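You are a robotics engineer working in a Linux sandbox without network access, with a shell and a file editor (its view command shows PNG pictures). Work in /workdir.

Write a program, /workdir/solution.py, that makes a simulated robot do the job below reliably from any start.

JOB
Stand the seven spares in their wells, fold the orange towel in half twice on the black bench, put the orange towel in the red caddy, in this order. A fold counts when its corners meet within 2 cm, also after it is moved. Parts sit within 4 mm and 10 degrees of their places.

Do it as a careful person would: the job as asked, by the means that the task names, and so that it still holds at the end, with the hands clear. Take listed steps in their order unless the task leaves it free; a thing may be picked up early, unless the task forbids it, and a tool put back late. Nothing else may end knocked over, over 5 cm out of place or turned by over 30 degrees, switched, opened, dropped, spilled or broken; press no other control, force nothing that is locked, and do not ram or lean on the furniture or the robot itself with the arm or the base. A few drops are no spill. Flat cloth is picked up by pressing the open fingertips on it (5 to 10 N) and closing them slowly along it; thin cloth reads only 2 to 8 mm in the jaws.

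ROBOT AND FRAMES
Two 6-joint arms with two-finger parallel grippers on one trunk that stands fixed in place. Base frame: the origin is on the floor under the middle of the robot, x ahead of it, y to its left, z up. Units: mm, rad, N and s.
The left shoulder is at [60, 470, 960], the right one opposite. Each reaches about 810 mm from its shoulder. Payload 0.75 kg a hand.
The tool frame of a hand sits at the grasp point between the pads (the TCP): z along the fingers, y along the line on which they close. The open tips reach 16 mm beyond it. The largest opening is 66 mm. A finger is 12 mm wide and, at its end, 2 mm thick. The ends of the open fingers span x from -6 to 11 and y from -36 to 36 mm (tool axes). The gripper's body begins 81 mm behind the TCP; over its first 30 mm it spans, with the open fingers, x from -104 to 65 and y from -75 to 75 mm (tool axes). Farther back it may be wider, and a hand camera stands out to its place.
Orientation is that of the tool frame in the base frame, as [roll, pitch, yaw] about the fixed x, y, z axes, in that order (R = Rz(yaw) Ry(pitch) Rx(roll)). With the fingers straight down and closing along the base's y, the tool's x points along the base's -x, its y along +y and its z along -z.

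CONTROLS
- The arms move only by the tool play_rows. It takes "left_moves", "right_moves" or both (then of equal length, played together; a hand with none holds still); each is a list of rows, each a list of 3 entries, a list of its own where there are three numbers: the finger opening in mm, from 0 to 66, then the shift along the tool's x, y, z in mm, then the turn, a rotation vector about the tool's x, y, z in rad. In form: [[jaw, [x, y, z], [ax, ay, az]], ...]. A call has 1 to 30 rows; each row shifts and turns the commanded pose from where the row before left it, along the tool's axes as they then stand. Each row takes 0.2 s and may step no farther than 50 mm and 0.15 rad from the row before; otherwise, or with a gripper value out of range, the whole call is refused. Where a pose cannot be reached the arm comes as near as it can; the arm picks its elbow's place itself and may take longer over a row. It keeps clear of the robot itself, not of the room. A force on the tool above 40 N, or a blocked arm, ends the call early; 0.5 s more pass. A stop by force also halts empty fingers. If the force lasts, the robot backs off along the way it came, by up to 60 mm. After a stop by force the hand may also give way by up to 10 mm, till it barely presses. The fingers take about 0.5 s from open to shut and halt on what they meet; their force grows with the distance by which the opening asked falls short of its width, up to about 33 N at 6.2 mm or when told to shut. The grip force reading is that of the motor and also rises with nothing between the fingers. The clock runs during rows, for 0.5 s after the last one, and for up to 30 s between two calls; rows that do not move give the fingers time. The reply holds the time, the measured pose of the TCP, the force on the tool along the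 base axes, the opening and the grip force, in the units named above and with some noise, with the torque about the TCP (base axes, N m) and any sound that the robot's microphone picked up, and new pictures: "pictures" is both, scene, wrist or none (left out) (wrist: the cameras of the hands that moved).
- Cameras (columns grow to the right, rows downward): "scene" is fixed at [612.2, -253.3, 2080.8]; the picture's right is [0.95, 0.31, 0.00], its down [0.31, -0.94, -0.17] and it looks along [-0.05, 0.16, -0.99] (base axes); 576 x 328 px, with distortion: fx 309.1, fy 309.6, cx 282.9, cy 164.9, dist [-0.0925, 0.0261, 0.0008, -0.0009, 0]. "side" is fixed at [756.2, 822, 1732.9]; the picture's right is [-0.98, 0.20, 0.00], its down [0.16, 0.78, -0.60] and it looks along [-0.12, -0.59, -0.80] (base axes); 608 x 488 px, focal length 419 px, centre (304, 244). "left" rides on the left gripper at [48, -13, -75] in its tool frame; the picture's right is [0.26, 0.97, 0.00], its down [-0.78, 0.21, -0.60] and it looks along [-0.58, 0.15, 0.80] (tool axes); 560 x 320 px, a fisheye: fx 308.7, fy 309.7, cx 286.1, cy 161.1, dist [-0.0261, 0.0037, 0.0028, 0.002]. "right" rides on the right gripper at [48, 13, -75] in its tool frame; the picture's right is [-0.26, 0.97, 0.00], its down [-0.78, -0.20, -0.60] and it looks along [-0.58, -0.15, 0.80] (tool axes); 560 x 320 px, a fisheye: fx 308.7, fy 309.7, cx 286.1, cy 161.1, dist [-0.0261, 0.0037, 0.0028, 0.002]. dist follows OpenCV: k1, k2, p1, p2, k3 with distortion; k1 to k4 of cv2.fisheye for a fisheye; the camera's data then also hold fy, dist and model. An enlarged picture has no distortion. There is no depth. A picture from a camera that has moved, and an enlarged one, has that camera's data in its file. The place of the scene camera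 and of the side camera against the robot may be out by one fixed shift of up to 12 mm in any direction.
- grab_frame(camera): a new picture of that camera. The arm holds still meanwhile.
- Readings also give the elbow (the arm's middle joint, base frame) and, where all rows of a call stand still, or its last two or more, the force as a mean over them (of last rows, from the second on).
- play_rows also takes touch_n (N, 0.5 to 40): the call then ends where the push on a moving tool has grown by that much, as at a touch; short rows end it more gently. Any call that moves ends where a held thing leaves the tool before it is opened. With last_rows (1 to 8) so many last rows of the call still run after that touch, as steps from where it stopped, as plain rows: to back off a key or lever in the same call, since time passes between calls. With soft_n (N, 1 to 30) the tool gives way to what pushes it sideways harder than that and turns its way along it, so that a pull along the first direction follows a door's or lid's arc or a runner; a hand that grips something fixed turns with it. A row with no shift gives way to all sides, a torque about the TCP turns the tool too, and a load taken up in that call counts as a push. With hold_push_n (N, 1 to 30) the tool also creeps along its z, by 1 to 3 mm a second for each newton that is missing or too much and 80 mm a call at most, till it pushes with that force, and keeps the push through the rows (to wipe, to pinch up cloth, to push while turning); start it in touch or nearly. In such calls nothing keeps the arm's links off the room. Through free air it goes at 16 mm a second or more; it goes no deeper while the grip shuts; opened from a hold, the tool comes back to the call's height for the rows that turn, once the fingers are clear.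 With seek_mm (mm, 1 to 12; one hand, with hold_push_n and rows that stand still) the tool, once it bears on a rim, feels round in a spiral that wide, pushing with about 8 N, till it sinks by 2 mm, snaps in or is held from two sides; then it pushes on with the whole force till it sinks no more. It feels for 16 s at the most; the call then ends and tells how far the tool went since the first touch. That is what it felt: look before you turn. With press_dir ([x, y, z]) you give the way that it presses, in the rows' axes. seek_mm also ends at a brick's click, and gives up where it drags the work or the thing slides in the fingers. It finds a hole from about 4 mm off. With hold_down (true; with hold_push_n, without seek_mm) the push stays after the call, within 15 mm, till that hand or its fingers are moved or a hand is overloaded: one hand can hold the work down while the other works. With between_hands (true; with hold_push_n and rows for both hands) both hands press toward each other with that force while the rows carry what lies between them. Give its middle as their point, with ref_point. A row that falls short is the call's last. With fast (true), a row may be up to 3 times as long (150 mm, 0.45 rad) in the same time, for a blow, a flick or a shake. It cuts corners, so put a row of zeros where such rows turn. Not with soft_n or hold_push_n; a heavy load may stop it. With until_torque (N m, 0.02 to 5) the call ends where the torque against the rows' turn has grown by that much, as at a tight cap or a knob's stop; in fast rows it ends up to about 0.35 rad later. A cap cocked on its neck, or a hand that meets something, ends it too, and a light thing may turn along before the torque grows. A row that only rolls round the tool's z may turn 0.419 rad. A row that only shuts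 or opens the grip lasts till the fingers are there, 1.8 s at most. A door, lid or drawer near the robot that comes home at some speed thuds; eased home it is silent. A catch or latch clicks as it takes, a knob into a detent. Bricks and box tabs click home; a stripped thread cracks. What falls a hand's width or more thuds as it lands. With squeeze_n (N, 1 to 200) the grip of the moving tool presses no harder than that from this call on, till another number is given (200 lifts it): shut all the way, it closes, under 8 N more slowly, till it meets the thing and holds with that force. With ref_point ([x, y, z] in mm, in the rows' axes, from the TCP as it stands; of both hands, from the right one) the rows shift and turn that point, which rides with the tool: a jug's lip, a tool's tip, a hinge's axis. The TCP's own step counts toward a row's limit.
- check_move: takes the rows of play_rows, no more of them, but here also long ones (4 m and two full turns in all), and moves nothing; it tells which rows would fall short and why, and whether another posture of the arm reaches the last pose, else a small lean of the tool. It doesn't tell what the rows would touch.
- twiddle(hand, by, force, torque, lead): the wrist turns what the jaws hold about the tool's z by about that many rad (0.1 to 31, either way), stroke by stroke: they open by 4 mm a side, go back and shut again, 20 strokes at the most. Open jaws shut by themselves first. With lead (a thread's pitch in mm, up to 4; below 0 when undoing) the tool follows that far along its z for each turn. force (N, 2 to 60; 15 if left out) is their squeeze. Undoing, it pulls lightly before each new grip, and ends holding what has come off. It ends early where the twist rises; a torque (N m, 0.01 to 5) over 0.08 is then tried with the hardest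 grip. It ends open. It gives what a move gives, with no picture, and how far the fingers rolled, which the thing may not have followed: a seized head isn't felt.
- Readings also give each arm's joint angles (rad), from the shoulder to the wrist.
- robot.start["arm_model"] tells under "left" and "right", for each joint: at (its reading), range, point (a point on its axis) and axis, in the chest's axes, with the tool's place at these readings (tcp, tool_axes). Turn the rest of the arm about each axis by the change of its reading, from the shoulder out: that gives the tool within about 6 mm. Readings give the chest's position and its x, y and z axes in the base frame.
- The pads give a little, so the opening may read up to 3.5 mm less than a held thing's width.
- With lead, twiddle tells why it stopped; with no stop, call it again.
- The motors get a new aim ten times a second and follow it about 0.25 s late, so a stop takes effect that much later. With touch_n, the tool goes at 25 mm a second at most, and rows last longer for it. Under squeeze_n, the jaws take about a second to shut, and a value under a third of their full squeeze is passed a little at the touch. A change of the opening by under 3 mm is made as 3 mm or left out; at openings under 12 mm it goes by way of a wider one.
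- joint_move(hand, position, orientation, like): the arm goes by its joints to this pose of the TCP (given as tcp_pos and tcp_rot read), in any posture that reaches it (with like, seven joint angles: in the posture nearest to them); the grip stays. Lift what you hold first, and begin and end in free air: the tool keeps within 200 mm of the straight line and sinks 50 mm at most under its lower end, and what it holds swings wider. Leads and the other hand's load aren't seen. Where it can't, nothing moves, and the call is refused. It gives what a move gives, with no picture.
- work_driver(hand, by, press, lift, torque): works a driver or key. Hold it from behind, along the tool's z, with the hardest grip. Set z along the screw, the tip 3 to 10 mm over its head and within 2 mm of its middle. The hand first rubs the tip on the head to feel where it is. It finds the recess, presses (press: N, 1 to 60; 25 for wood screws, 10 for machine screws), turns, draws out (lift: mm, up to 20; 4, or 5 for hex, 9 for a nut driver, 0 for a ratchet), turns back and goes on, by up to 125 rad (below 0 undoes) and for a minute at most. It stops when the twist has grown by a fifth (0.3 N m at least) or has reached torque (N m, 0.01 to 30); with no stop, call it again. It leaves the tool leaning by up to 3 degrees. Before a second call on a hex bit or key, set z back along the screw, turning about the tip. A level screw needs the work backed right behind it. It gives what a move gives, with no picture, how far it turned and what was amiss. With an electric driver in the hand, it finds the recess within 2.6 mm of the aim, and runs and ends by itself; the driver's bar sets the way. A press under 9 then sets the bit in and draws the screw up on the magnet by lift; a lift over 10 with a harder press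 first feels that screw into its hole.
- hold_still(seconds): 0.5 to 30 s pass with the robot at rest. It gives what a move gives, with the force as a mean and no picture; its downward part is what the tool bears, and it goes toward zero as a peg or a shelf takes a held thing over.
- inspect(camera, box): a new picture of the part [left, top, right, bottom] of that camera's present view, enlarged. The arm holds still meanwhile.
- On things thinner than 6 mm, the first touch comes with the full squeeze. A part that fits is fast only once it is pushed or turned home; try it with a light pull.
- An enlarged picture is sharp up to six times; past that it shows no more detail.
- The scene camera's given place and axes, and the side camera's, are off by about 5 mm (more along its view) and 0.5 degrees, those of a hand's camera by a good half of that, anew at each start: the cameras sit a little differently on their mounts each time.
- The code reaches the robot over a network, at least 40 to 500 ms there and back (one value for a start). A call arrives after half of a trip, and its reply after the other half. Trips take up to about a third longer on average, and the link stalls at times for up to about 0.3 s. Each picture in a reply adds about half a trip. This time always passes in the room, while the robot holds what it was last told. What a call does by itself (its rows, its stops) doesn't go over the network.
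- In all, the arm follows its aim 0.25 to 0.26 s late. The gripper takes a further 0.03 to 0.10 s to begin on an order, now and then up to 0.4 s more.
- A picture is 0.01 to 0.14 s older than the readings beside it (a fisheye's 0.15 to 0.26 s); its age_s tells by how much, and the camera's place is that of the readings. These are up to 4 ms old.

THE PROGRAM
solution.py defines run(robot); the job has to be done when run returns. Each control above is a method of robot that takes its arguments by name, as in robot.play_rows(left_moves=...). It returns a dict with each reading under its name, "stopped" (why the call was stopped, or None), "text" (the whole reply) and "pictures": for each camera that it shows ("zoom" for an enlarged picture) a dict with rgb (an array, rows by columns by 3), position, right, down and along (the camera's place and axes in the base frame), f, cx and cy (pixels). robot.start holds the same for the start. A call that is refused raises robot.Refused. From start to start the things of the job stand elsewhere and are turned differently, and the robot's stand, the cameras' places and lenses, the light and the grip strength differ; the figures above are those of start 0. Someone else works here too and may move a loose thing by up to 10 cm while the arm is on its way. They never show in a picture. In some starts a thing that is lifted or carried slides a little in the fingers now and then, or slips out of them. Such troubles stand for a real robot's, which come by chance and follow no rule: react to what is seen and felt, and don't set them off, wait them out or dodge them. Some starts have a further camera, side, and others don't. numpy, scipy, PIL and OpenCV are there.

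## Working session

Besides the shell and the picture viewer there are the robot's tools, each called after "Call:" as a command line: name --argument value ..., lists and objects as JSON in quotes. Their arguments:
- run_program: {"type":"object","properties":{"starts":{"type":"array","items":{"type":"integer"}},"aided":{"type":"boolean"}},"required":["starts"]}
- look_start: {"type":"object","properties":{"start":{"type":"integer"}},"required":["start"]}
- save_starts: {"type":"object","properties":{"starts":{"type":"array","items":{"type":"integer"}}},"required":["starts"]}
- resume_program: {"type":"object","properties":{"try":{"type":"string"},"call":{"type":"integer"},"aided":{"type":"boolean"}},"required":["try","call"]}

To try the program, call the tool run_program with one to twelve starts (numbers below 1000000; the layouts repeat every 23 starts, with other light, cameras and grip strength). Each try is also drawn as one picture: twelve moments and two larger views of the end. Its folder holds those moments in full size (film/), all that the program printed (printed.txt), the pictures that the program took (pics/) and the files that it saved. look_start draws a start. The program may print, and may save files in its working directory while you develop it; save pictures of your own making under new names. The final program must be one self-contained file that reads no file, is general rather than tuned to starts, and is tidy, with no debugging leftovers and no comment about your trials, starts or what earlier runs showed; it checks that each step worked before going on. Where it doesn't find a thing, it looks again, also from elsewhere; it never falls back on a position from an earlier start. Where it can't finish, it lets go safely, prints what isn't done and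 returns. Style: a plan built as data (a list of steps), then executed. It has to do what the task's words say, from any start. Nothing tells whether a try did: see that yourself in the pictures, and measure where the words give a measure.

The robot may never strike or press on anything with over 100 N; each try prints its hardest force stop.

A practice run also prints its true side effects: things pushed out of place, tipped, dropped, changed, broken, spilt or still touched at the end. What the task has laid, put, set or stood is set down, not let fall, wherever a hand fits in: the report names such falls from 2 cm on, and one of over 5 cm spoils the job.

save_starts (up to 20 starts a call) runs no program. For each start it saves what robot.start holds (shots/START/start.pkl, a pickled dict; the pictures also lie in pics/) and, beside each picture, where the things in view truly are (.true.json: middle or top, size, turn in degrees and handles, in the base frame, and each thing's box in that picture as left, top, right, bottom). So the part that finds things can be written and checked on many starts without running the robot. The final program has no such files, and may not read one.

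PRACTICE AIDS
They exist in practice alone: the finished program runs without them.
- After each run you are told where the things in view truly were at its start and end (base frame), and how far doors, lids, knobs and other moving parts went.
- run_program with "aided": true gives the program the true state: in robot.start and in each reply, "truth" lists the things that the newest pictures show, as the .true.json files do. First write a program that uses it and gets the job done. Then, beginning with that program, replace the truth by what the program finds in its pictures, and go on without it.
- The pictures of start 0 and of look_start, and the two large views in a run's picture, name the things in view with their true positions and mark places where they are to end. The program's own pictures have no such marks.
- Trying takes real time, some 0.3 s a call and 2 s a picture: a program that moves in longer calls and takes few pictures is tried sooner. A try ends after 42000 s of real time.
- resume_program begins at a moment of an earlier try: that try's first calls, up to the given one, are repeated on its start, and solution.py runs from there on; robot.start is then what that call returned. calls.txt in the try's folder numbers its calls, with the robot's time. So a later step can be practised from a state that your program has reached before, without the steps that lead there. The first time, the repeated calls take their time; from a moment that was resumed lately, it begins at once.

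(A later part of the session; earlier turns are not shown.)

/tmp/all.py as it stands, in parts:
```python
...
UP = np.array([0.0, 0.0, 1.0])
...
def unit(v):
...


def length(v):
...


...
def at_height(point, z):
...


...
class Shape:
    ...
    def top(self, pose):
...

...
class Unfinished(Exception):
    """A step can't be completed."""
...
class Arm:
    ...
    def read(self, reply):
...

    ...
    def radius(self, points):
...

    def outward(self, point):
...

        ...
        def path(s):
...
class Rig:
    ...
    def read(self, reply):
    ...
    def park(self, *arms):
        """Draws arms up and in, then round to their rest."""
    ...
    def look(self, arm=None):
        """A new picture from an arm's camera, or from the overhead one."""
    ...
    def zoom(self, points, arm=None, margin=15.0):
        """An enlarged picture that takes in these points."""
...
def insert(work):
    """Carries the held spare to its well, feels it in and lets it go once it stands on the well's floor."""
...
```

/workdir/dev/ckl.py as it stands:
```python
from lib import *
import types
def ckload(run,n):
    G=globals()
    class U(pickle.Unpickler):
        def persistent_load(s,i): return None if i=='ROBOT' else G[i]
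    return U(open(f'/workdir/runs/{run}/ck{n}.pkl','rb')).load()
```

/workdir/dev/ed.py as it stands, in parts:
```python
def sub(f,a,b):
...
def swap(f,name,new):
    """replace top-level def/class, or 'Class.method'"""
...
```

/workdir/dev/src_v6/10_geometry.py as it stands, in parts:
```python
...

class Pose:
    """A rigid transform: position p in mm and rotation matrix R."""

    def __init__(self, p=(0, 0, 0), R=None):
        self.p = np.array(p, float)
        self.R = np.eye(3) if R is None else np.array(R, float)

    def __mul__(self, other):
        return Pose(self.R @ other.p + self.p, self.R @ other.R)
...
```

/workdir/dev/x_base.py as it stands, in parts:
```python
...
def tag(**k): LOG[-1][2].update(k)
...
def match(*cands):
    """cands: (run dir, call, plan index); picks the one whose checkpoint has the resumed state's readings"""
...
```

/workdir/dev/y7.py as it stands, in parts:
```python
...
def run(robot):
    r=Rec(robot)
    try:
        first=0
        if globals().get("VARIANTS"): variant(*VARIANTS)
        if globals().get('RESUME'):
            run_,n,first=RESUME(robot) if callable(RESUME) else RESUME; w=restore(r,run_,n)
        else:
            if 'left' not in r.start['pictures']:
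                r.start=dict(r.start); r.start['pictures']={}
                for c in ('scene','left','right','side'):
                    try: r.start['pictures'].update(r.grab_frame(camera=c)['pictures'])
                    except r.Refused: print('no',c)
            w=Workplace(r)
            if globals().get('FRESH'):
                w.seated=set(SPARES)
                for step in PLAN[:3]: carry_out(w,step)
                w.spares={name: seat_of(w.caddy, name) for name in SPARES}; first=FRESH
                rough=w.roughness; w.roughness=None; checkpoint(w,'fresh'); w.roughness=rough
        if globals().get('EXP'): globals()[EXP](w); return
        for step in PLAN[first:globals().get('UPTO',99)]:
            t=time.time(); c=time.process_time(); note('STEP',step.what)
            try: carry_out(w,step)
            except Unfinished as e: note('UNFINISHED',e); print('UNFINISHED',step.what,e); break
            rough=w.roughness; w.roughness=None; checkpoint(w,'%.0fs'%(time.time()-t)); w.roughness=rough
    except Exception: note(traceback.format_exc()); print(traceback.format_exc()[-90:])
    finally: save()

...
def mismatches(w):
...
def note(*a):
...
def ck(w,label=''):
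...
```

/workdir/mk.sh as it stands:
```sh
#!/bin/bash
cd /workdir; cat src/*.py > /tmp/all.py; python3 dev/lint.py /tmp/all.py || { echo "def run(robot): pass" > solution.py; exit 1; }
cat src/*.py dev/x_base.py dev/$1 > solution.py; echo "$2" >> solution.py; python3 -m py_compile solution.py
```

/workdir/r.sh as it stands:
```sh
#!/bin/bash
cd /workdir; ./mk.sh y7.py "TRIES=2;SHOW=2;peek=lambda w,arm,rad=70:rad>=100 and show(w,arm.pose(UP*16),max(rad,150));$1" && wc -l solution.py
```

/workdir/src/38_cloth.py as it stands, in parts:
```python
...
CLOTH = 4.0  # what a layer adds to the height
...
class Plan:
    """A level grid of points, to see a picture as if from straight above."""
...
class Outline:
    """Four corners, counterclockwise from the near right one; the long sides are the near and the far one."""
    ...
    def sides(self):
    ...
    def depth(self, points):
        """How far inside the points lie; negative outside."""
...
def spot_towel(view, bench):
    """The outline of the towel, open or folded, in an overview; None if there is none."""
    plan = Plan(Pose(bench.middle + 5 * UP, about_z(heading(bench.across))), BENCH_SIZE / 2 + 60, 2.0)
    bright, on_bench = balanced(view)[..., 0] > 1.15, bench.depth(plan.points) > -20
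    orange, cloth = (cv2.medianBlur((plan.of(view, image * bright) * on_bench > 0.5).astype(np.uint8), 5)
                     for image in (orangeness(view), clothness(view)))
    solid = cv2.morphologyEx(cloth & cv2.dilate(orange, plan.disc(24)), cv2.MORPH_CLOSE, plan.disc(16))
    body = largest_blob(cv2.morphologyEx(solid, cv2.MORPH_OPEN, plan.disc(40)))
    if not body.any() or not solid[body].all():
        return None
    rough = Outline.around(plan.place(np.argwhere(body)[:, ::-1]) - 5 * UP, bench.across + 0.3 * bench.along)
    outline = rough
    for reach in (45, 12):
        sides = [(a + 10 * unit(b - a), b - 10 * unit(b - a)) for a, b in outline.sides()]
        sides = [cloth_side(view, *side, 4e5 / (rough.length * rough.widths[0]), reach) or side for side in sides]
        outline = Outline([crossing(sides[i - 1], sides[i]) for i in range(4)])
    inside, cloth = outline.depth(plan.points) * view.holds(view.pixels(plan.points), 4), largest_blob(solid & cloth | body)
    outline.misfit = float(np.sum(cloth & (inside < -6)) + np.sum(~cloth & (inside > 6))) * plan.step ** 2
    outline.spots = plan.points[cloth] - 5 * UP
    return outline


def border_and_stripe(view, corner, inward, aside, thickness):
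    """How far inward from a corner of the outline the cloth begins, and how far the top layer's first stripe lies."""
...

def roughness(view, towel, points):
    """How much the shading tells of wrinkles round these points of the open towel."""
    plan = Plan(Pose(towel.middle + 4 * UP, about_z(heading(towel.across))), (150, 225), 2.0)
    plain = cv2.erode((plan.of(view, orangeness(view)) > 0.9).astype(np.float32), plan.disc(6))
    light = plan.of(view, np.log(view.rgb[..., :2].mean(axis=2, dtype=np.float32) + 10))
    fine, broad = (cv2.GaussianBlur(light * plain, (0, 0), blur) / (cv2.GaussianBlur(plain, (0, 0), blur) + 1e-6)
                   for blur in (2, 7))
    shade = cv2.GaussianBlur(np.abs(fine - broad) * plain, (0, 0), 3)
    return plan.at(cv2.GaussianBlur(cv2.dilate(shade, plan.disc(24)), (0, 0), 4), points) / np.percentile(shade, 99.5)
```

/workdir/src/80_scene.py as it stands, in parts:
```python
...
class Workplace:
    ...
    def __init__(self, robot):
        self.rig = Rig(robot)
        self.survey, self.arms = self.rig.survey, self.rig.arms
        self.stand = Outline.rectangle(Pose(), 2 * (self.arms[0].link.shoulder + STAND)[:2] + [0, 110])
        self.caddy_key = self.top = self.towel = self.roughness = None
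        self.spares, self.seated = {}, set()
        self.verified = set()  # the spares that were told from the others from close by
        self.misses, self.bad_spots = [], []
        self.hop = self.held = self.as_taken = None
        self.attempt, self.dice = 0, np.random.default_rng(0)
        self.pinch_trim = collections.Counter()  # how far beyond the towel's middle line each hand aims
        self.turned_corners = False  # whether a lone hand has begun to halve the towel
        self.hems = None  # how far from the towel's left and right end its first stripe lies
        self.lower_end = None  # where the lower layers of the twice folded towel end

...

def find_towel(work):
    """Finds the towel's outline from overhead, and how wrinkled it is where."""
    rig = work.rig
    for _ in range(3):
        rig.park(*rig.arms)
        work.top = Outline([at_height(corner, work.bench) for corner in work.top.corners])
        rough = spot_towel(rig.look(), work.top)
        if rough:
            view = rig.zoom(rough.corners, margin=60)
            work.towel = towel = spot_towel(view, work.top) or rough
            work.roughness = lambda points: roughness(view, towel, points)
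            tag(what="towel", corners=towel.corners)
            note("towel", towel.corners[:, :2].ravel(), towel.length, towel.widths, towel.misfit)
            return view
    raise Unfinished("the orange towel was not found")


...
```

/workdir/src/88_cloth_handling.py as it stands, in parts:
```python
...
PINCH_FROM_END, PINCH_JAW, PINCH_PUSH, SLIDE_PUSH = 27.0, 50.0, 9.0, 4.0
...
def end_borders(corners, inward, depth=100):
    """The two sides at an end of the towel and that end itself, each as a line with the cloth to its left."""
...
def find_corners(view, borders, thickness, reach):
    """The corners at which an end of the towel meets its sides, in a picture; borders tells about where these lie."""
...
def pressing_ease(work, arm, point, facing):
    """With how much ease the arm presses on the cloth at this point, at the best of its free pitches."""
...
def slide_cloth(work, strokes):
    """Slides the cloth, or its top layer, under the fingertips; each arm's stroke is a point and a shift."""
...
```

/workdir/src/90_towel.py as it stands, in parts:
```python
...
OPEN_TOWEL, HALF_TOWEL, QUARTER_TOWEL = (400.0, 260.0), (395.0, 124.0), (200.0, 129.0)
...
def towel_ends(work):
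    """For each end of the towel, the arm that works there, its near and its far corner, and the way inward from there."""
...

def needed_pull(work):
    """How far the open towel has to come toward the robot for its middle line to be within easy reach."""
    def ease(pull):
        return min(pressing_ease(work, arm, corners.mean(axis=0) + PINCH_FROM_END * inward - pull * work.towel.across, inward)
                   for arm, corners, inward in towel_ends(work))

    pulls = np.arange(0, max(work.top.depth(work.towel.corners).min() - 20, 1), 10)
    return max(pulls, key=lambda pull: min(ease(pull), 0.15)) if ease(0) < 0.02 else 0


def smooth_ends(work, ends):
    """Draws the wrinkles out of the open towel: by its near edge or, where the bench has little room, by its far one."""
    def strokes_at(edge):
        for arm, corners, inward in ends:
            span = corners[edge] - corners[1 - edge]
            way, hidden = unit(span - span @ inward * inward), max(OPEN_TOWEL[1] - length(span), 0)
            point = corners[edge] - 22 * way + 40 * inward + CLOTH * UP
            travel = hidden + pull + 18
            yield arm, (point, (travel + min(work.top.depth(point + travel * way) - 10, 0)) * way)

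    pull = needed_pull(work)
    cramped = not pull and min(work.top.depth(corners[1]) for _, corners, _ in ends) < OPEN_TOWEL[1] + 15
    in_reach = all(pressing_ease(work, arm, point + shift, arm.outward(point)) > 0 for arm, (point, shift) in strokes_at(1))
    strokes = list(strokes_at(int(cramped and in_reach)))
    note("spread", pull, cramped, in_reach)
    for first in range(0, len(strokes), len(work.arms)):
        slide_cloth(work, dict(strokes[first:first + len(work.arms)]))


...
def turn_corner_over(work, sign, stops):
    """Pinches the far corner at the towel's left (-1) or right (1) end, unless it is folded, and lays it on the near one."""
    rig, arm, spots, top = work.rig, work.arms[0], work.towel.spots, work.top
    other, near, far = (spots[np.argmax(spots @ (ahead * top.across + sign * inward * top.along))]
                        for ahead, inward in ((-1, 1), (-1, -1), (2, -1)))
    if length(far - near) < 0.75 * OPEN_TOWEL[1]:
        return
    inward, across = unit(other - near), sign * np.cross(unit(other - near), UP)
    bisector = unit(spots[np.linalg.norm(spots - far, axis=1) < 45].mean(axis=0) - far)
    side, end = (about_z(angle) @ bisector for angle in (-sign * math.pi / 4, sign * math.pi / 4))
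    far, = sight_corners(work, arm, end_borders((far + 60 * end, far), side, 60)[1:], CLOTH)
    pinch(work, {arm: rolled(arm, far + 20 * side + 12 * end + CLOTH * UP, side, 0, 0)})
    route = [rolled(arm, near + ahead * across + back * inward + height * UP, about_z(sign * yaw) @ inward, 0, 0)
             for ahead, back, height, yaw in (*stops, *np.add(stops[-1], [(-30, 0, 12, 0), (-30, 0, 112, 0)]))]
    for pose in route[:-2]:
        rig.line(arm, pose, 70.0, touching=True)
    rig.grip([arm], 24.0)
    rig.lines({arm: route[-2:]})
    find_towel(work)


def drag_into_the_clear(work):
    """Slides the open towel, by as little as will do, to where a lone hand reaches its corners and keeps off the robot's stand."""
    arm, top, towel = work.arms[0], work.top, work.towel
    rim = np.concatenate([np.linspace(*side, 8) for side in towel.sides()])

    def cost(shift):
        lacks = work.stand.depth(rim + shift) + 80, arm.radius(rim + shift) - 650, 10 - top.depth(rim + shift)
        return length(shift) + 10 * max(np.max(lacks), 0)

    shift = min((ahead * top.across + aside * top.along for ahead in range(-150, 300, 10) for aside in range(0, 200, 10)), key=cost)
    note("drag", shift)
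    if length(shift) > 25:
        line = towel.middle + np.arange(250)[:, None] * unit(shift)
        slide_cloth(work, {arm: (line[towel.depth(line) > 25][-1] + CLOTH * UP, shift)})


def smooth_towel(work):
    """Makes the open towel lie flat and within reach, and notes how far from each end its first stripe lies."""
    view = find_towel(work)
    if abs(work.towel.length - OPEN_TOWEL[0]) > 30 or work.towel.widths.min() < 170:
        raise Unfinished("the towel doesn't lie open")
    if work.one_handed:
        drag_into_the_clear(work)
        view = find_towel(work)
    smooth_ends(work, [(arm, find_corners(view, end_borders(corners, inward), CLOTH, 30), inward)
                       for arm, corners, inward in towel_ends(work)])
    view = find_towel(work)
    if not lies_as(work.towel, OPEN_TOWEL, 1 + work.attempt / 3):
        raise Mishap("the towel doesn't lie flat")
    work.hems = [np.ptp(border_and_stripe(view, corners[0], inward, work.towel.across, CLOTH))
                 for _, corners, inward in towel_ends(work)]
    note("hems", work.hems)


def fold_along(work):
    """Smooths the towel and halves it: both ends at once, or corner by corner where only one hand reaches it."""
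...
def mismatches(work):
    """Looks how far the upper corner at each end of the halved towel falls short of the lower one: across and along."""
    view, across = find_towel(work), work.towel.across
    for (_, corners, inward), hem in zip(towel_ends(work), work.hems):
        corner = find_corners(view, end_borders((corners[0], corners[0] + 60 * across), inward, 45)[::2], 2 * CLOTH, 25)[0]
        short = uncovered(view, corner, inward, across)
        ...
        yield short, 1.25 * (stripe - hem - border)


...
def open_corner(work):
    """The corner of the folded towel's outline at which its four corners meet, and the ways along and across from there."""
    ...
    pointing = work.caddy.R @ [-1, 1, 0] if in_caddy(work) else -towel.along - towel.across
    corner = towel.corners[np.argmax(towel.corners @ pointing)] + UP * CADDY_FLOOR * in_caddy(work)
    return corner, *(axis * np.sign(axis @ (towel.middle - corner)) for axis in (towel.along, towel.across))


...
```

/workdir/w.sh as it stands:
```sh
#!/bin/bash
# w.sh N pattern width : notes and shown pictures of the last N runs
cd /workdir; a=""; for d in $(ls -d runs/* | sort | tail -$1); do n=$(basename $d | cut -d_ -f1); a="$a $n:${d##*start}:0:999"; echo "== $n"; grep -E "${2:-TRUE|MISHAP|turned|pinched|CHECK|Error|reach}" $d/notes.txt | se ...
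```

Call:
resume_program --try "098_start296" --call 365 --aided true

```text
start 296: the program ran to its end; ended at 666 s after 36 calls; force stops 0; side effects: none; picture: runs/146_start296/film.png
truly, at the start (base frame, mm): grease pot middle [174.0, 768.0, 768.0], turned 134.0 degrees; small descaler bottle middle [496.0, 531.0, 764.0], turned -90.0 degrees; yellow thermostat carton middle [438.0, 799.0, 779.0], turned 130.0 degrees; drain valve middle [253.0, 613.0, 758.0], turned -50.0 degrees; anode rod middle [121.0, 651.0, 793.0], turned -59.0 degrees; sealant stick middle [-4.0, 658.0, 780.0], turned -68.0 degrees; blue lamp carton middle [363.0, 843.0, 772.0], turned 133.0 degrees; orange towel middle [403.0, 452.0, 749.0], its own corners [[461.0, 223.0, 747.0], [633.0, 408.0, 749.0], [341.0, 678.0, 747.0], [175.0, 499.0, 747.0]], 97% lying open; black bench top [533.0, 503.0, 744.0], turned -47.0 degrees; red caddy top [704.0, 121.0, 748.0], turned -47.0 degrees; red caddy middle [680.0, 147.0, 759.0], turned -47.0 degrees
truly, at the end (base frame, mm): grease pot middle [706.0, 321.0, 772.0], turned 13.0 degrees; small descaler bottle middle [668.0, 286.0, 790.0], turned -47.0 degrees; yellow thermostat carton middle [632.0, 253.0, 783.0], turned 133.0 degrees; drain valve middle [599.0, 222.0, 776.0], turned -165.0 degrees; anode rod middle [565.0, 192.0, 797.0], turned -137.0 degrees; sealant stick middle [534.0, 162.0, 784.0], turned -159.0 degrees; blue lamp carton middle [502.0, 132.0, 776.0], turned 132.0 degrees; orange towel middle [463.0, 500.0, 748.0], its own corners [[480.0, 288.0, 747.0], [681.0, 449.0, 750.0], [407.0, 716.0, 747.0], [252.0, 508.0, 747.0]], 89% lying open; black bench top [533.0, 503.0, 744.0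], turned -47.0 degrees; red caddy top [705.0, 121.0, 748.0], turned -47.0 degrees
While trying to fold the towel in half along its length: the towel doesn't lie flat
UNFINISHED fold the towel in half along its length it went wrong 1 times
```

```bash
cd /workdir && ./w.sh 1 "TRUE|MISHAP|REL|drag|hems|slid|pinched|uncov|Error|end (left|right)|STEP|CHECK" 266
```

```text
== 146
[365] STEP fold the towel in half along its length
[369] TRUE ((461 223 0) (633 408 2) (347 678 0) (175 499 0)) 0.97 gaps (253 248 393 397 469 467)
[371] TRUE ((461 223 0) (633 408 2) (347 678 0) (175 499 0)) 0.97 gaps (253 248 393 397 469 467)
[371] drag [79.9 75.6 0. ]
[379] slid (([79.9 75.6 0. ] [ 1.8 -3.6 0.7]))
[383] TRUE ((467 285 0) (670 440 2) (389 705 0) (248 492 0)) 0.89 gaps (255 255 386 301 427 425)
[390] slid (([13.5 13.9 0. ] [ 1.8 -1.7 0.1]))
[397] slid (([12.5 12.9 0. ] [ 1.5 -4.4 0.3]))
[401] TRUE ((480 288 0) (681 449 3) (407 716 0) (252 508 0)) 0.89 gaps (258 259 383 317 434 433)
[401] MISHAP fold the towel in half along its length the towel doesn't lie flat (fold_along:2628 smooth_towel:2616)
3
```

View /workdir/view/a.png

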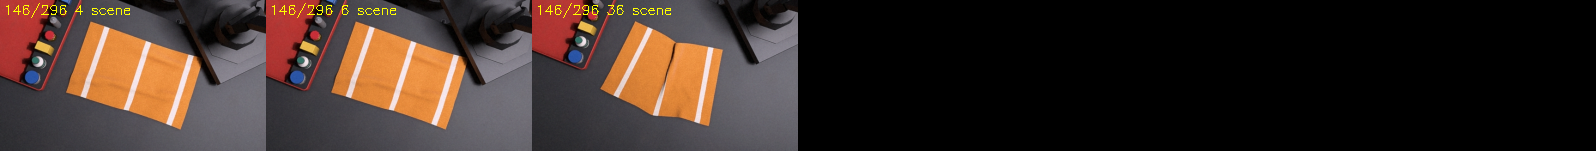

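```bash
cd /workdir && python3 - <<'E'
import sys; sys.path.insert(0,'dev')
from ed import *
swap('90','drag_into_the_clear','''
def drag_into_the_clear(work):
    """Slides the open towel along its diagonals to where a lone hand reaches its corners and keeps off the robot's stand."""
    arm, towel = work.arms[0], work.towel
    rim, diagonals = np.concatenate([np.linspace(*side, 8) for side in towel.sides()]), unit(towel.corners[2:] - towel.middle)

    def cost(travels):
        shift = travels @ diagonals
        lacks = work.stand.depth(rim + shift) + 80, arm.radius(rim + shift) - 650, 10 - work.top.depth(rim + shift)
        return np.abs(travels).sum() + 5 * max(np.max(lacks), -shift @ work.top.along, 0)

    travels = min(itertools.product(range(-240, 241, 30), repeat=2), key=cost)
    note("drag", travels)
    for shift in sorted((travel * way for travel, way in zip(travels, diagonals) if travel), key=lambda way: -way @ towel.along):
        slide_cloth(work, {arm: (outermost(work.towel.spots, shift) - 40 * unit(shift) + CLOTH * UP, shift)})
        find_towel(work)
''')
sub('90','''spots[np.argmax(spots @ (ahead * top.across + sign * inward * top.along))]''','''outermost(spots, ahead * top.across + sign * inward * top.along)''')
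sub('90','''towel.corners[np.argmax(towel.corners @ pointing)]''','''outermost(towel.corners, pointing)''')
sub('10','''class Pose:''','''def outermost(points, way):
    return points[np.argmax(points @ way)]


class Pose:''')
E
./r.sh "RESUME=('098_start296',365,11);TRIES=1;UPTO=15;show=lambda *a:0"
```

```text
3040 solution.py
```

Call:
resume_program --try "098_start296" --call 365 --aided true

```text
start 296: the program ran to its end; ended at 846 s after 118 calls; force stops 0; side effects: none; picture: runs/147_start296/film.png
truly, at the start (base frame, mm): grease pot middle [174.0, 768.0, 768.0], turned 134.0 degrees; small descaler bottle middle [496.0, 531.0, 764.0], turned -90.0 degrees; yellow thermostat carton middle [438.0, 799.0, 779.0], turned 130.0 degrees; drain valve middle [253.0, 613.0, 758.0], turned -50.0 degrees; anode rod middle [121.0, 651.0, 793.0], turned -59.0 degrees; sealant stick middle [-4.0, 658.0, 780.0], turned -68.0 degrees; blue lamp carton middle [363.0, 843.0, 772.0], turned 133.0 degrees; orange towel middle [403.0, 452.0, 749.0], its own corners [[461.0, 223.0, 747.0], [633.0, 408.0, 749.0], [341.0, 678.0, 747.0], [175.0, 499.0, 747.0]], 97% lying open; black bench top [533.0, 503.0, 744.0], turned -47.0 degrees; red caddy top [704.0, 121.0, 748.0], turned -47.0 degrees; red caddy middle [680.0, 147.0, 759.0], turned -47.0 degrees
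truly, at the end (base frame, mm): grease pot middle [706.0, 321.0, 772.0], turned 13.0 degrees; small descaler bottle middle [668.0, 286.0, 790.0], turned -47.0 degrees; yellow thermostat carton middle [632.0, 253.0, 783.0], turned 133.0 degrees; drain valve middle [599.0, 222.0, 776.0], turned -165.0 degrees; anode rod middle [565.0, 192.0, 797.0], turned -137.0 degrees; sealant stick middle [534.0, 162.0, 784.0], turned -159.0 degrees; blue lamp carton middle [502.0, 132.0, 776.0], turned 132.0 degrees; orange towel middle [379.0, 499.0, 757.0], its own corners [[397.0, 385.0, 747.0], [403.0, 397.0, 753.0], [394.0, 392.0, 758.0], [398.0, 389.0, 764.0]], 27% lying open; black bench top [533.0, 503.0, 744.0], turned -47.0 degrees; red caddy top [705.0, 121.0, 748.0], turned -47.0 degrees
```

```bash
cd /workdir && ./w.sh 1 "TRUE|MISHAP|REL|drag|hems|slid|pinched|uncov|Error|end (left|right)|STEP|CHECK" 266
```

```text
== 147
[365] STEP fold the towel in half along its length
[369] TRUE ((461 223 0) (633 408 2) (347 678 0) (175 499 0)) 0.97 gaps (253 248 393 397 469 467)
[371] TRUE ((461 223 0) (633 408 2) (347 678 0) (175 499 0)) 0.97 gaps (253 248 393 397 469 467)
[371] drag (60 -90)
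[379] slid (([-16.3 57.7 0. ] [-0.5 1.9 -0. ]))
[383] TRUE ((454 257 0) (614 457 2) (330 723 0) (173 528 0)) 0.96 gaps (256 250 389 390 482 447)
[391] slid (([ 87.7 -20.1 -0. ] [1.1 3.9 0.7]))
[395] TRUE ((500 267 0) (691 436 4) (403 698 0) (216 524 0)) 0.97 gaps (255 255 389 383 442 483)
[397] TRUE ((500 267 0) (691 436 4) (403 698 0) (216 524 0)) 0.97 gaps (255 255 389 383 442 483)
[404] slid (([11.7 13.7 0. ] [ 1.7 -1.6 0.6]))
[411] slid (([11.7 13.7 0. ] [ 0.9 -6. 0.4]))
[415] TRUE ((514 266 0) (696 445 3) (416 709 0) (226 534 0)) 0.97 gaps (255 258 385 393 454 478)
[415] hems (44.00 61.00)
[417] end left [418.9 711.3] [2.3 3.7]
[425] pinched (([-1.4 -5.3 3.4] 4.30))
[435] TRUE ((520 268 0) (644 493 2) (265 570 27) (241 550 0)) 0.71 gaps (257 31 387 397 395 407)
[438] end left [647.7 493.5] [3.7 3.1]
[446] pinched (([1.4 8.9 2.1] 7.80))
[457] TRUE ((527 278 0) (527 282 6) (251 534 9) (241 550 0)) 0.52 gaps (4 19 374 395 376 392)
[457] CHECKPOINT 457 290s
[457] STEP match the halved towel's corners
[459] TRUE ((527 278 0) (527 282 6) (251 534 9) (241 550 0)) 0.52 gaps (4 19 374 395 376 392)
[459] uncovered 24.00 1.53 0.39
[459] uncovered 5.00 5.65 0.37
[459] REL true [-5. 18. 3. 3.] seen [0. 9. 5. 1.]
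[459] CHECKPOINT 459 2s
[459] STEP fold the towel in half across
[461] TRUE ((527 278 0) (527 282 6) (251 534 9) (241 550 0)) 0.52 gaps (4 19 374 395 376 392)
[463] end left [240. 549.2 339.2 633.4] [14.8 14.3 12.7 9.2]
[470] dragged -2.62
[481] TRUE ((397 385 0) (403 397 6) (394 392 11) (398 389 17)) 0.27 gaps (13 5 10 4 8 9)
[481] CHECKPOINT 481 71s
[481] STEP square the towel's corners
[483] TRUE ((397 385 0) (403 397 6) (394 392 11) (398 389 17)) 0.27 gaps (13 5 10 4 8 9)
[483] CHECKPOINT 483 2s
11
```

View /workdir/view/a.png

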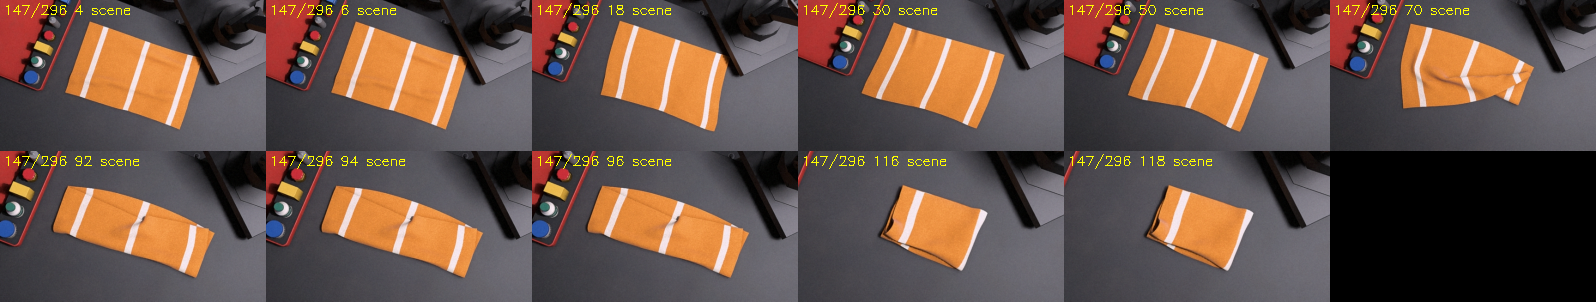

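```bash
cd /workdir && python3 - <<'E'
import sys; sys.path.insert(0,'dev')
from ed import *
swap('90','drag_into_the_clear','')
swap('90','needed_pull','''
def pull_for_two_hands(work):
    """How far the open towel has to come toward the robot for its middle line to be within easy reach."""
    def ease(pull):
        return min(pressing_ease(work, arm, corners.mean(axis=0) + PINCH_FROM_END * inward - pull * work.towel.across, inward)
                   for arm, corners, inward in towel_ends(work))

    pulls = np.arange(0, max(work.top.depth(work.towel.corners).min() - 20, 1), 10)
    return max(pulls, key=lambda pull: min(ease(pull), 0.15)) if ease(0) < 0.02 else 0


def pull_for_one_hand(work):
    """How far the open towel has to come nearer, or go away, for its corners to be within reach and off the robot's stand."""
    def cost(pull):
        rim = np.concatenate([np.linspace(*side, 8) for side in work.towel.sides()]) - pull * work.towel.across
        return abs(pull) + 5 * max(np.max([work.stand.depth(rim) + 55, work.arms[0].radius(rim) - 660, -work.top.depth(rim)]), 0)

    return min(range(-200, 201, 10), key=cost)
''')
swap('90','smooth_ends','''
def smooth_ends(work, view, pull):
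    """Draws the open towel flat, and on by pull: by its near edge or, where the bench has little room there, by its far one."""
    def strokes_at(edge):
        for arm, corners, inward in ends:
            span = corners[edge] - corners[1 - edge]
            way, hidden = unit(span - span @ inward * inward), max(OPEN_TOWEL[1] - length(span), 0)
            point, travel = corners[edge] - 22 * way + 40 * inward + CLOTH * UP, hidden + abs(pull) + 18
            yield arm, (point, (travel + min(work.top.depth(point + travel * way) - 10, 0)) * way)

    ends = [(arm, find_corners(view, end_borders(corners, inward), CLOTH, 30), inward)
            for arm, corners, inward in towel_ends(work)]
    cramped = not pull and min(work.top.depth(corners[1]) for _, corners, _ in ends) < OPEN_TOWEL[1] + 15
    in_reach = all(pressing_ease(work, arm, point + shift, arm.outward(point)) > 0 for arm, (point, shift) in strokes_at(1))
    strokes = list(strokes_at(int(pull < 0 or cramped and in_reach)))
    note("spread", pull, cramped, in_reach)
    for first in range(0, len(strokes), len(work.arms)):
        slide_cloth(work, dict(strokes[first:first + len(work.arms)]))
    return find_towel(work)
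''')
sub('90','''    if work.one_handed:
        drag_into_the_clear(work)
        view = find_towel(work)
    smooth_ends(work, [(arm, find_corners(view, end_borders(corners, inward), CLOTH, 30), inward)
                       for arm, corners, inward in towel_ends(work)])
    view = find_towel(work)
''','''    pull = pull_for_one_hand(work) if work.one_handed else pull_for_two_hands(work)
    rounds = 1 + work.one_handed * (abs(pull) // 45)
    for _ in range(rounds):
        view = smooth_ends(work, view, pull / rounds)
''')
sub('90','''    pulls = np.arange(0, max(work.top.depth(work.towel.corners).min() - 20, 1), 10)''','''    pulls = range(0, max(int(work.top.depth(work.towel.corners).min()) - 20, 1), 10)''')
E
./r.sh "RESUME=('098_start296',365,11);TRIES=1;UPTO=13;show=lambda *a:0"
```

```text
3031 solution.py
```

Call:
resume_program --try "098_start296" --call 365 --aided true

```text
start 296: the program ran to its end; ended at 734 s after 65 calls; force stops 0; side effects: none; picture: runs/148_start296/film.png
truly, at the start (base frame, mm): grease pot middle [174.0, 768.0, 768.0], turned 134.0 degrees; small descaler bottle middle [496.0, 531.0, 764.0], turned -90.0 degrees; yellow thermostat carton middle [438.0, 799.0, 779.0], turned 130.0 degrees; drain valve middle [253.0, 613.0, 758.0], turned -50.0 degrees; anode rod middle [121.0, 651.0, 793.0], turned -59.0 degrees; sealant stick middle [-4.0, 658.0, 780.0], turned -68.0 degrees; blue lamp carton middle [363.0, 843.0, 772.0], turned 133.0 degrees; orange towel middle [403.0, 452.0, 749.0], its own corners [[461.0, 223.0, 747.0], [633.0, 408.0, 749.0], [341.0, 678.0, 747.0], [175.0, 499.0, 747.0]], 97% lying open; black bench top [533.0, 503.0, 744.0], turned -47.0 degrees; red caddy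 top [704.0, 121.0, 748.0], turned -47.0 degrees; red caddy middle [680.0, 147.0, 759.0], turned -47.0 degrees
truly, at the end (base frame, mm): grease pot middle [706.0, 321.0, 772.0], turned 13.0 degrees; small descaler bottle middle [668.0, 286.0, 790.0], turned -47.0 degrees; yellow thermostat carton middle [632.0, 253.0, 783.0], turned 133.0 degrees; drain valve middle [599.0, 222.0, 776.0], turned -165.0 degrees; anode rod middle [565.0, 192.0, 797.0], turned -137.0 degrees; sealant stick middle [534.0, 162.0, 784.0], turned -159.0 degrees; blue lamp carton middle [502.0, 132.0, 776.0], turned 132.0 degrees; orange towel middle [488.0, 523.0, 747.0], its own corners [[579.0, 318.0, 747.0], [725.0, 529.0, 751.0], [421.0, 737.0, 747.0], [255.0, 541.0, 747.0]], 95% lying open; black bench top [533.0, 503.0, 744.0], turned -47.0 degrees; red caddy top [705.0, 121.0, 748.0], turned -47.0 degrees
While trying to fold the towel in half along its length: the towel doesn't lie flat
UNFINISHED fold the towel in half along its length it went wrong 1 times
```

```bash
cd /workdir && ./w.sh 1 "TRUE|MISHAP|REL|spread|hems|pinched|uncov|Error|CHECK" 320
```

```text
== 148
[369] TRUE ((461 223 0) (633 408 2) (347 678 0) (175 499 0)) 0.97 gaps (253 248 393 397 469 467)
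[371] TRUE ((461 223 0) (633 408 2) (347 678 0) (175 499 0)) 0.97 gaps (253 248 393 397 469 467)
[371] spread -33.33 False True
[391] TRUE ((499 253 0) (667 446 3) (373 694 0) (195 506 0)) 0.98 gaps (256 259 385 396 459 476)
[391] spread -33.33 False True
[411] TRUE ((540 283 0) (696 486 4) (395 709 0) (223 516 0)) 0.96 gaps (256 259 375 393 450 474)
[411] spread -33.33 False True
[430] TRUE ((579 318 0) (725 529 4) (421 737 0) (255 541 0)) 0.95 gaps (257 257 368 393 448 470)
[430] MISHAP fold the towel in half along its length the towel doesn't lie flat (fold_along:2624 smooth_towel:2612)
2
```

View /workdir/view/a.png

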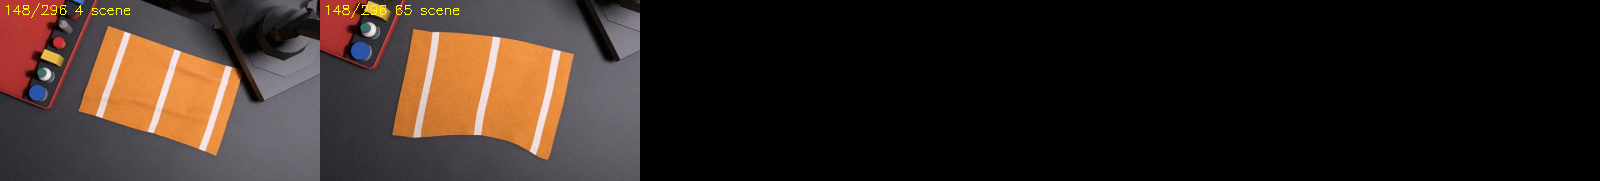

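```bash
cd /workdir && python3 - <<'E'
import sys; sys.path.insert(0,'dev')
from ed import *
swap('90','pull_for_one_hand','''
def drag_into_the_clear(work):
    """Slides the open towel along its diagonals to where a lone hand reaches its corners and keeps off the robot's stand."""
    arm, towel = work.arms[0], work.towel
    rim, diagonals = np.concatenate([np.linspace(*side, 8) for side in towel.sides()]), unit(towel.corners[2:] - towel.middle)

    def cost(travels):
        shift = travels @ diagonals
        lacks = work.stand.depth(rim + shift) + 80, arm.radius(rim + shift) - 650, 10 - work.top.depth(rim + shift)
        return np.abs(travels).sum() + 5 * max(np.max(lacks), -shift @ work.top.along, 0)

    travels = min(itertools.product(range(-240, 241, 30), repeat=2), key=cost)
    note("drag", travels)
    for shift in sorted((travel * way for travel, way in zip(travels, diagonals) if travel), key=lambda way: -way @ towel.along):
        slide_cloth(work, {arm: (outermost(work.towel.spots, shift) - 40 * unit(shift) + CLOTH * UP, shift)})
        find_towel(work)
''')
sub('90','def pull_for_two_hands(','def needed_pull(')
sub('90','''    pull = pull_for_one_hand(work) if work.one_handed else pull_for_two_hands(work)
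    rounds = 1 + work.one_handed * (abs(pull) // 45)
    for _ in range(rounds):
        view = smooth_ends(work, view, pull / rounds)
''','''    if work.one_handed:
        drag_into_the_clear(work)
    smooth_ends(work, needed_pull(work))
''')
sub('90','def smooth_ends(work, view, pull):','def smooth_ends(work, pull):')
sub('90','int(pull < 0 or cramped and in_reach)','int(cramped and in_reach)')
sub('90','''    return find_towel(work)
''','''    find_towel(work)
''')
sub('90','find_corners(view, end_borders(corners, inward), CLOTH, 30)','find_corners(work.towel.view, end_borders(corners, inward), CLOTH, 30)')
sub('90','''    view = find_towel(work)
    if abs(''','''    if abs(''')
sub('90','border_and_stripe(view, corners[0], inward','border_and_stripe(work.towel.view, corners[0], inward')
sub('90','''    view, across = find_towel(work), work.towel.across''','''    find_towel(work)
    view, across = work.towel.view, work.towel.across''')
sub('90','''    view = find_towel(work)
    corner, inward, aside = open_corner(work)
    border, stripe = border_and_stripe(view,''','''    find_towel(work)
    corner, inward, aside = open_corner(work)
    border, stripe = border_and_stripe(work.towel.view,''')
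swap('80','find_towel','''
def find_towel(work):
    """Finds the towel's outline from overhead."""
    rig = work.rig
    for _ in range(3):
        rig.park(*rig.arms)
        work.top = Outline([at_height(corner, work.bench) for corner in work.top.corners])
        rough = spot_towel(rig.look(), work.top)
        if rough:
            work.towel = spot_towel(rig.zoom(rough.corners, margin=60), work.top) or rough
            tag(what="towel", corners=work.towel.corners)
            note("towel", work.towel.corners[:, :2].ravel(), work.towel.length, work.towel.widths, work.towel.misfit)
            return
    raise Unfinished("the orange towel was not found")
''')
sub('80','self.towel = self.roughness = None','self.towel = None')
sub('38','''    outline.spots = plan.points[cloth] - 5 * UP''','''    outline.view, outline.spots = view, plan.points[cloth] - 5 * UP''')
sub('38','''def roughness(view, towel, points):
    """How much the shading tells of wrinkles round these points of the open towel."""
    plan = Plan(''','''def roughness(towel, points):
    """How much the shading tells of wrinkles round these points of the open towel."""
    view, plan = towel.view, Plan(''')
E
grep -n "roughness\|= find_towel" src/*.py
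```

```text
src/38_cloth.py:176:def roughness(towel, points):
src/84_hops.py:99:    cost[on_towel > 0] += 5 * work.roughness(places[on_towel > 0])
```

```bash
cd /workdir && sed -i 's/work.roughness(places/roughness(work.towel, places/' src/84_hops.py && python3 - <<'E'
import re
s=open('/workdir/dev/y7.py').read()
s=s.replace("rough=w.roughness; w.roughness=None; ","").replace("; w.roughness=rough","")
open('/workdir/dev/y7.py','w').write(s)
E
cat > o.sh <<'E'
#!/bin/bash
# oblique checkpoints
./r.sh "RESUME=match(('098_start296',365,11),('098_start1079',350,11),('119_start44',301,11),('119_start136',424,11),('119_start159',311,11),('119_start274',320,11),('119_start1056',348,11),('119_start1148',319,11));show=lambda *a:0;peek=lambda *a:0;$1"
E
chmod +x o.sh; ./o.sh "TRIES=2;UPTO=14"
```

```text
3036 solution.py
```

Call:
resume_program --try "098_start1079" --call 350 --aided true

```text
start 1079: the program ran to its end; ended at 974 s after 178 calls; force stops 0; side effects: none; picture: runs/149_start1079/film.png
truly, at the start (base frame, mm): grease pot middle [85.0, 1026.0, 774.0], turned 42.0 degrees; small descaler bottle middle [-217.0, 875.0, 792.0], turned 60.0 degrees; yellow thermostat carton middle [23.0, 928.0, 785.0], turned 97.0 degrees; drain valve middle [-20.0, 770.0, 778.0], turned 33.0 degrees; anode rod middle [6.0, 670.0, 798.0], turned -30.0 degrees; sealant stick middle [-45.0, 980.0, 786.0], turned 3.0 degrees; blue lamp carton middle [60.0, 730.0, 777.0], turned -152.0 degrees; orange towel middle [278.0, 805.0, 754.0], its own corners [[480.0, 681.0, 753.0], [474.0, 933.0, 755.0], [76.0, 923.0, 753.0], [81.0, 680.0, 753.0]], 97% lying open; black bench top [325.0, 953.0, 750.0], turned -3.0 degrees; red caddy top [714.0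, 799.0, 754.0], turned -3.0 degrees
truly, at the end (base frame, mm): grease pot middle [576.0, 945.0, 778.0], turned -22.0 degrees; small descaler bottle middle [573.0, 891.0, 796.0], turned -33.0 degrees; yellow thermostat carton middle [571.0, 843.0, 789.0], turned -3.0 degrees; drain valve middle [568.0, 798.0, 782.0], turned -31.0 degrees; anode rod middle [564.0, 751.0, 802.0], turned -61.0 degrees; sealant stick middle [563.0, 710.0, 790.0], turned -59.0 degrees; blue lamp carton middle [562.0, 665.0, 781.0], turned 177.0 degrees; orange towel middle [216.0, 794.0, 763.0], its own corners [[289.0, 705.0, 753.0], [285.0, 721.0, 758.0], [291.0, 715.0, 764.0], [292.0, 701.0, 768.0]], 27% lying open; black bench top [325.0, 953.0, 750.0], turned -3.0 degrees; red caddy top [715.0, 799.0, 754.0], turned -3.0 degrees
RESUMED ('098_start1079', 350, 11) 0
```

Call:
resume_program --try "119_start44" --call 301 --aided true

```text
start 44: the program ran to its end; ended at 908 s after 165 calls; force stops 0; side effects: none; picture: runs/150_start44/film.png
truly, at the start (base frame, mm): grease pot middle [592.0, -853.0, 770.0], turned -93.0 degrees; small descaler bottle middle [698.0, -532.0, 788.0], turned -75.0 degrees; yellow thermostat carton middle [566.0, -739.0, 781.0], turned -38.0 degrees; drain valve middle [485.0, -598.0, 774.0], turned -102.0 degrees; anode rod middle [396.0, -545.0, 794.0], turned -165.0 degrees; sealant stick middle [651.0, -728.0, 782.0], turned -132.0 degrees; blue lamp carton middle [400.0, -626.0, 773.0], turned 73.0 degrees; orange towel middle [299.0, -833.0, 751.0], its own corners [[68.0, -889.0, 749.0], [250.0, -1063.0, 751.0], [525.0, -773.0, 749.0], [349.0, -605.0, 749.0]], 97% lying open; black bench top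 [370.0, -971.0, 746.0], turned -138.0 degrees; red caddy top [-14.0, -1137.0, 750.0], turned -138.0 degrees; red caddy middle [13.0, -1113.0, 761.0], turned -138.0 degrees
truly, at the end (base frame, mm): grease pot middle [188.0, -1142.0, 774.0], turned -156.0 degrees; small descaler bottle middle [152.0, -1103.0, 792.0], turned -156.0 degrees; yellow thermostat carton middle [121.0, -1067.0, 785.0], turned -138.0 degrees; drain valve middle [89.0, -1032.0, 778.0], turned -179.0 degrees; anode rod middle [58.0, -1000.0, 798.0], turned 133.0 degrees; sealant stick middle [30.0, -968.0, 786.0], turned -179.0 degrees; blue lamp carton middle [0.0, -935.0, 777.0], turned 43.0 degrees; orange towel middle [311.0, -760.0, 759.0], its own corners [[195.0, -770.0, 749.0], [206.0, -769.0, 756.0], [205.0, -781.0, 760.0], [197.0, -774.0, 765.0]], 28% lying open; black bench top [370.0, -971.0, 746.0], turned -138.0 degrees; red caddy top [-14.0, -1137.0, 750.0], turned -138.0 degrees
RESUMED ('119_start44', 301, 11) 0
```

```bash
cd /workdir && ./w.sh 2 "TRUE|MISHAP|REL|drag |hems|uncov|Error|CHECK" 266 | uniq -f1
```

```text
== 149
[354] TRUE ((480 681 5) (474 933 7) (76 923 5) (81 680 5)) 0.97 gaps (252 243 398 399 471 467)
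[354] drag (120 -30)
[365] TRUE ((409 726 5) (380 983 7) (-8 971 5) (24 722 5)) 0.95 gaps (259 251 388 385 484 441)
[378] TRUE ((411 741 5) (400 996 7) (6 977 5) (24 722 5)) 0.99 gaps (255 256 394 387 469 465)
[401] TRUE ((411 755 5) (401 1011 8) (12 992 5) (15 737 5)) 0.98 gaps (256 255 389 396 464 473)
[401] hems (43.00 61.00)
[424] TRUE ((411 755 5) (345 1001 8) (22 775 34) (13 757 5)) 0.70 gaps (255 20 394 398 390 412)
[446] TRUE ((411 759 5) (406 791 14) (30 757 17) (13 757 5)) 0.56 gaps (32 17 378 398 381 394)
[446] CHECKPOINT 446 278s
[448] TRUE ((411 759 5) (406 791 14) (30 757 17) (13 757 5)) 0.56 gaps (32 17 378 398 381 394)
[448] uncovered 4.50 2.32 0.40
[448] uncovered 35.00 8.58 0.43
[448] REL true [-1. 17. 32. 4.] seen [ 4. 9. 35. -2.]
[460] TRUE ((407 734 5) (403 768 13) (30 758 18) (13 757 5)) 0.55 gaps (34 17 373 395 378 390)
[460] uncovered 4.50 5.80 0.42
[460] uncovered 35.00 14.12 0.58
[460] REL true [ 1. 17. 34. 5.] seen [ 4. 11. 35. -1.]
[472] TRUE ((405 728 5) (398 746 12) (30 759 19) (13 757 5)) 0.54 gaps (19 17 368 393 376 385)
[472] uncovered 6.00 5.05 0.46
[472] uncovered 22.00 9.36 0.59
[472] REL true [ 3. 17. 18. 8.] seen [ 6. 10. 22. 0.]
[484] TRUE ((400 718 5) (393 736 12) (29 760 18) (13 757 5)) 0.53 gaps (19 16 365 389 373 381)
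[484] uncovered 4.50 9.56 0.42
[484] uncovered 21.00 9.09 0.67
[484] REL true [ 4. 16. 17. 8.] seen [ 4. 11. 21. 6.]
[496] TRUE ((399 709 5) (391 725 13) (29 763 18) (13 757 5)) 0.52 gaps (18 17 364 389 374 379)
[496] uncovered 7.50 6.68 0.62
[496] uncovered 19.50 8.30 0.77
[496] REL true [ 8. 15. 15. 10.] seen [ 8. 12. 20. 8.]
[505] CHECKPOINT 505 183s
[508] TRUE ((400 701 5) (393 717 13) (29 766 18) (13 757 5)) 0.53 gaps (17 18 367 391 377 382)
[528] TRUE ((289 705 5) (285 721 10) (291 715 16) (292 701 20)) 0.27 gaps (16 14 8 5 10 21)
[528] CHECKPOINT 528 93s
== 150
[305] TRUE ((68 -889 1) (250 -1063 3) (525 -773 1) (349 -605 1)) 0.97 gaps (252 243 400 400 471 469)
[305] drag (60 0)
[317] TRUE ((96 -885 1) (297 -1047 3) (563 -763 1) (367 -607 1)) 0.96 gaps (258 251 389 388 483 446)
[337] TRUE ((90 -874 1) (284 -1043 3) (554 -752 1) (352 -593 1)) 0.98 gaps (257 257 397 384 480 455)
[337] hems (41.00 61.00)
[359] TRUE ((91 -875 1) (306 -1014 2) (386 -626 30) (374 -601 1)) 0.68 gaps (256 28 396 394 386 419)
[382] TRUE ((100 -889 1) (122 -876 9) (366 -624 13) (374 -601 1)) 0.54 gaps (26 24 351 398 375 373)
[382] CHECKPOINT 382 227s
[384] TRUE ((100 -889 1) (122 -876 9) (366 -624 13) (374 -601 1)) 0.54 gaps (26 24 351 398 375 373)
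[384] uncovered 3.50 2.43 0.40
[384] uncovered 5.00 2.78 0.52
[384] REL true [11. 22. 6. 25.] seen [ 4. 21. 5. 16.]
[394] TRUE ((100 -889 1) (122 -876 9) (375 -617 8) (375 -600 1)) 0.54 gaps (26 17 362 399 387 374)
[394] uncovered 16.00 8.47 0.38
[394] uncovered 5.00 2.23 0.45
[394] REL true [12. 12. 6. 25.] seen [16. 5. 5. 16.]
[407] TRUE ((100 -889 1) (118 -879 8) (375 -617 8) (375 -600 1)) 0.54 gaps (21 17 367 399 387 379)
[407] uncovered 15.50 7.01 0.42
[407] uncovered 9.00 9.55 0.35
[407] REL true [12. 12. 5. 20.] seen [16. 6. 9. 10.]
[419] TRUE ((100 -889 1) (118 -879 8) (368 -612 8) (375 -600 1)) 0.53 gaps (21 14 366 399 385 379)
[419] uncovered 7.50 8.36 0.24
[419] uncovered 9.00 10.05 0.37
[419] REL true [ 4. 13. 6. 20.] seen [8. 7. 9. 9.]
[432] TRUE ((100 -889 1) (110 -882 8) (368 -612 8) (375 -600 1)) 0.53 gaps (12 14 373 399 385 387)
[432] uncovered 7.50 7.65 0.24
[432] uncovered 6.50 7.72 0.27
[432] REL true [ 4. 13. 2. 12.] seen [8. 7. 6. 5.]
[441] CHECKPOINT 441 176s
[445] TRUE ((100 -889 1) (110 -883 8) (368 -612 8) (375 -600 1)) 0.53 gaps (12 14 374 399 385 388)
[466] TRUE ((195 -770 1) (206 -769 8) (205 -781 12) (197 -774 17)) 0.28 gaps (11 11 12 4 15 10)
[466] CHECKPOINT 466 87s
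23
```

View /workdir/view/a.png

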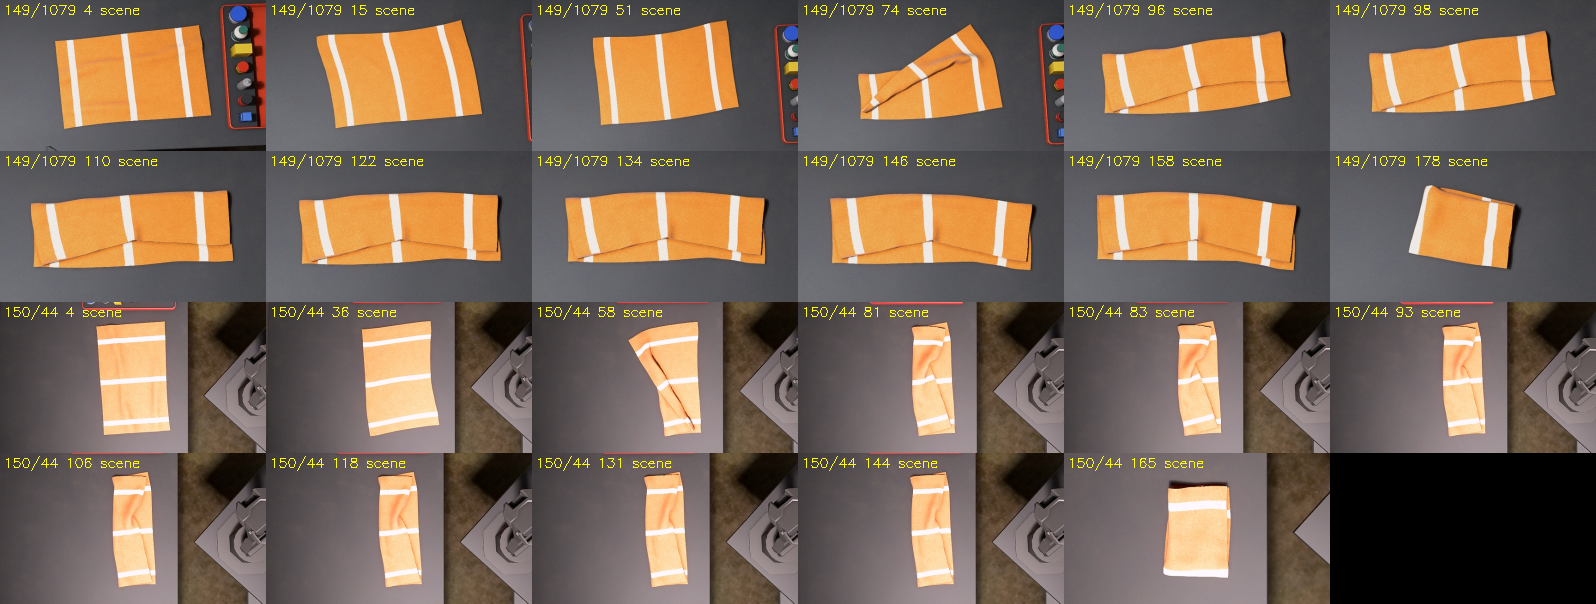

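```bash
cd /workdir && cat >> dev/y7.py <<'E'
_st=smooth_towel
def smooth_towel(w):
    _st(w); w.turned_corners=w.one_handed; ck(w,'smooth'); w.turned_corners=False
def expF(w):
    fold_along(w); mismatches(w); ck(w)
def expS(w):
    find_towel(w); smooth_towel(w)
E
cd dev; python3 - <<'E'
from ckl import *
for c in (('098_start296',365),('098_start1079',350),('119_start44',301)):
    w=ckload(*c); rim=np.concatenate([np.linspace(*s,8) for s in w.towel.sides()]); print(c,w.stand.depth(rim).max(),w.arms[0].radius(rim).max(),w.top.depth(rim).min())
E
```

```text
Traceback (most recent call last):
  File "<stdin>", line 3, in <module>
AttributeError: 'Workplace' object has no attribute 'stand'
```

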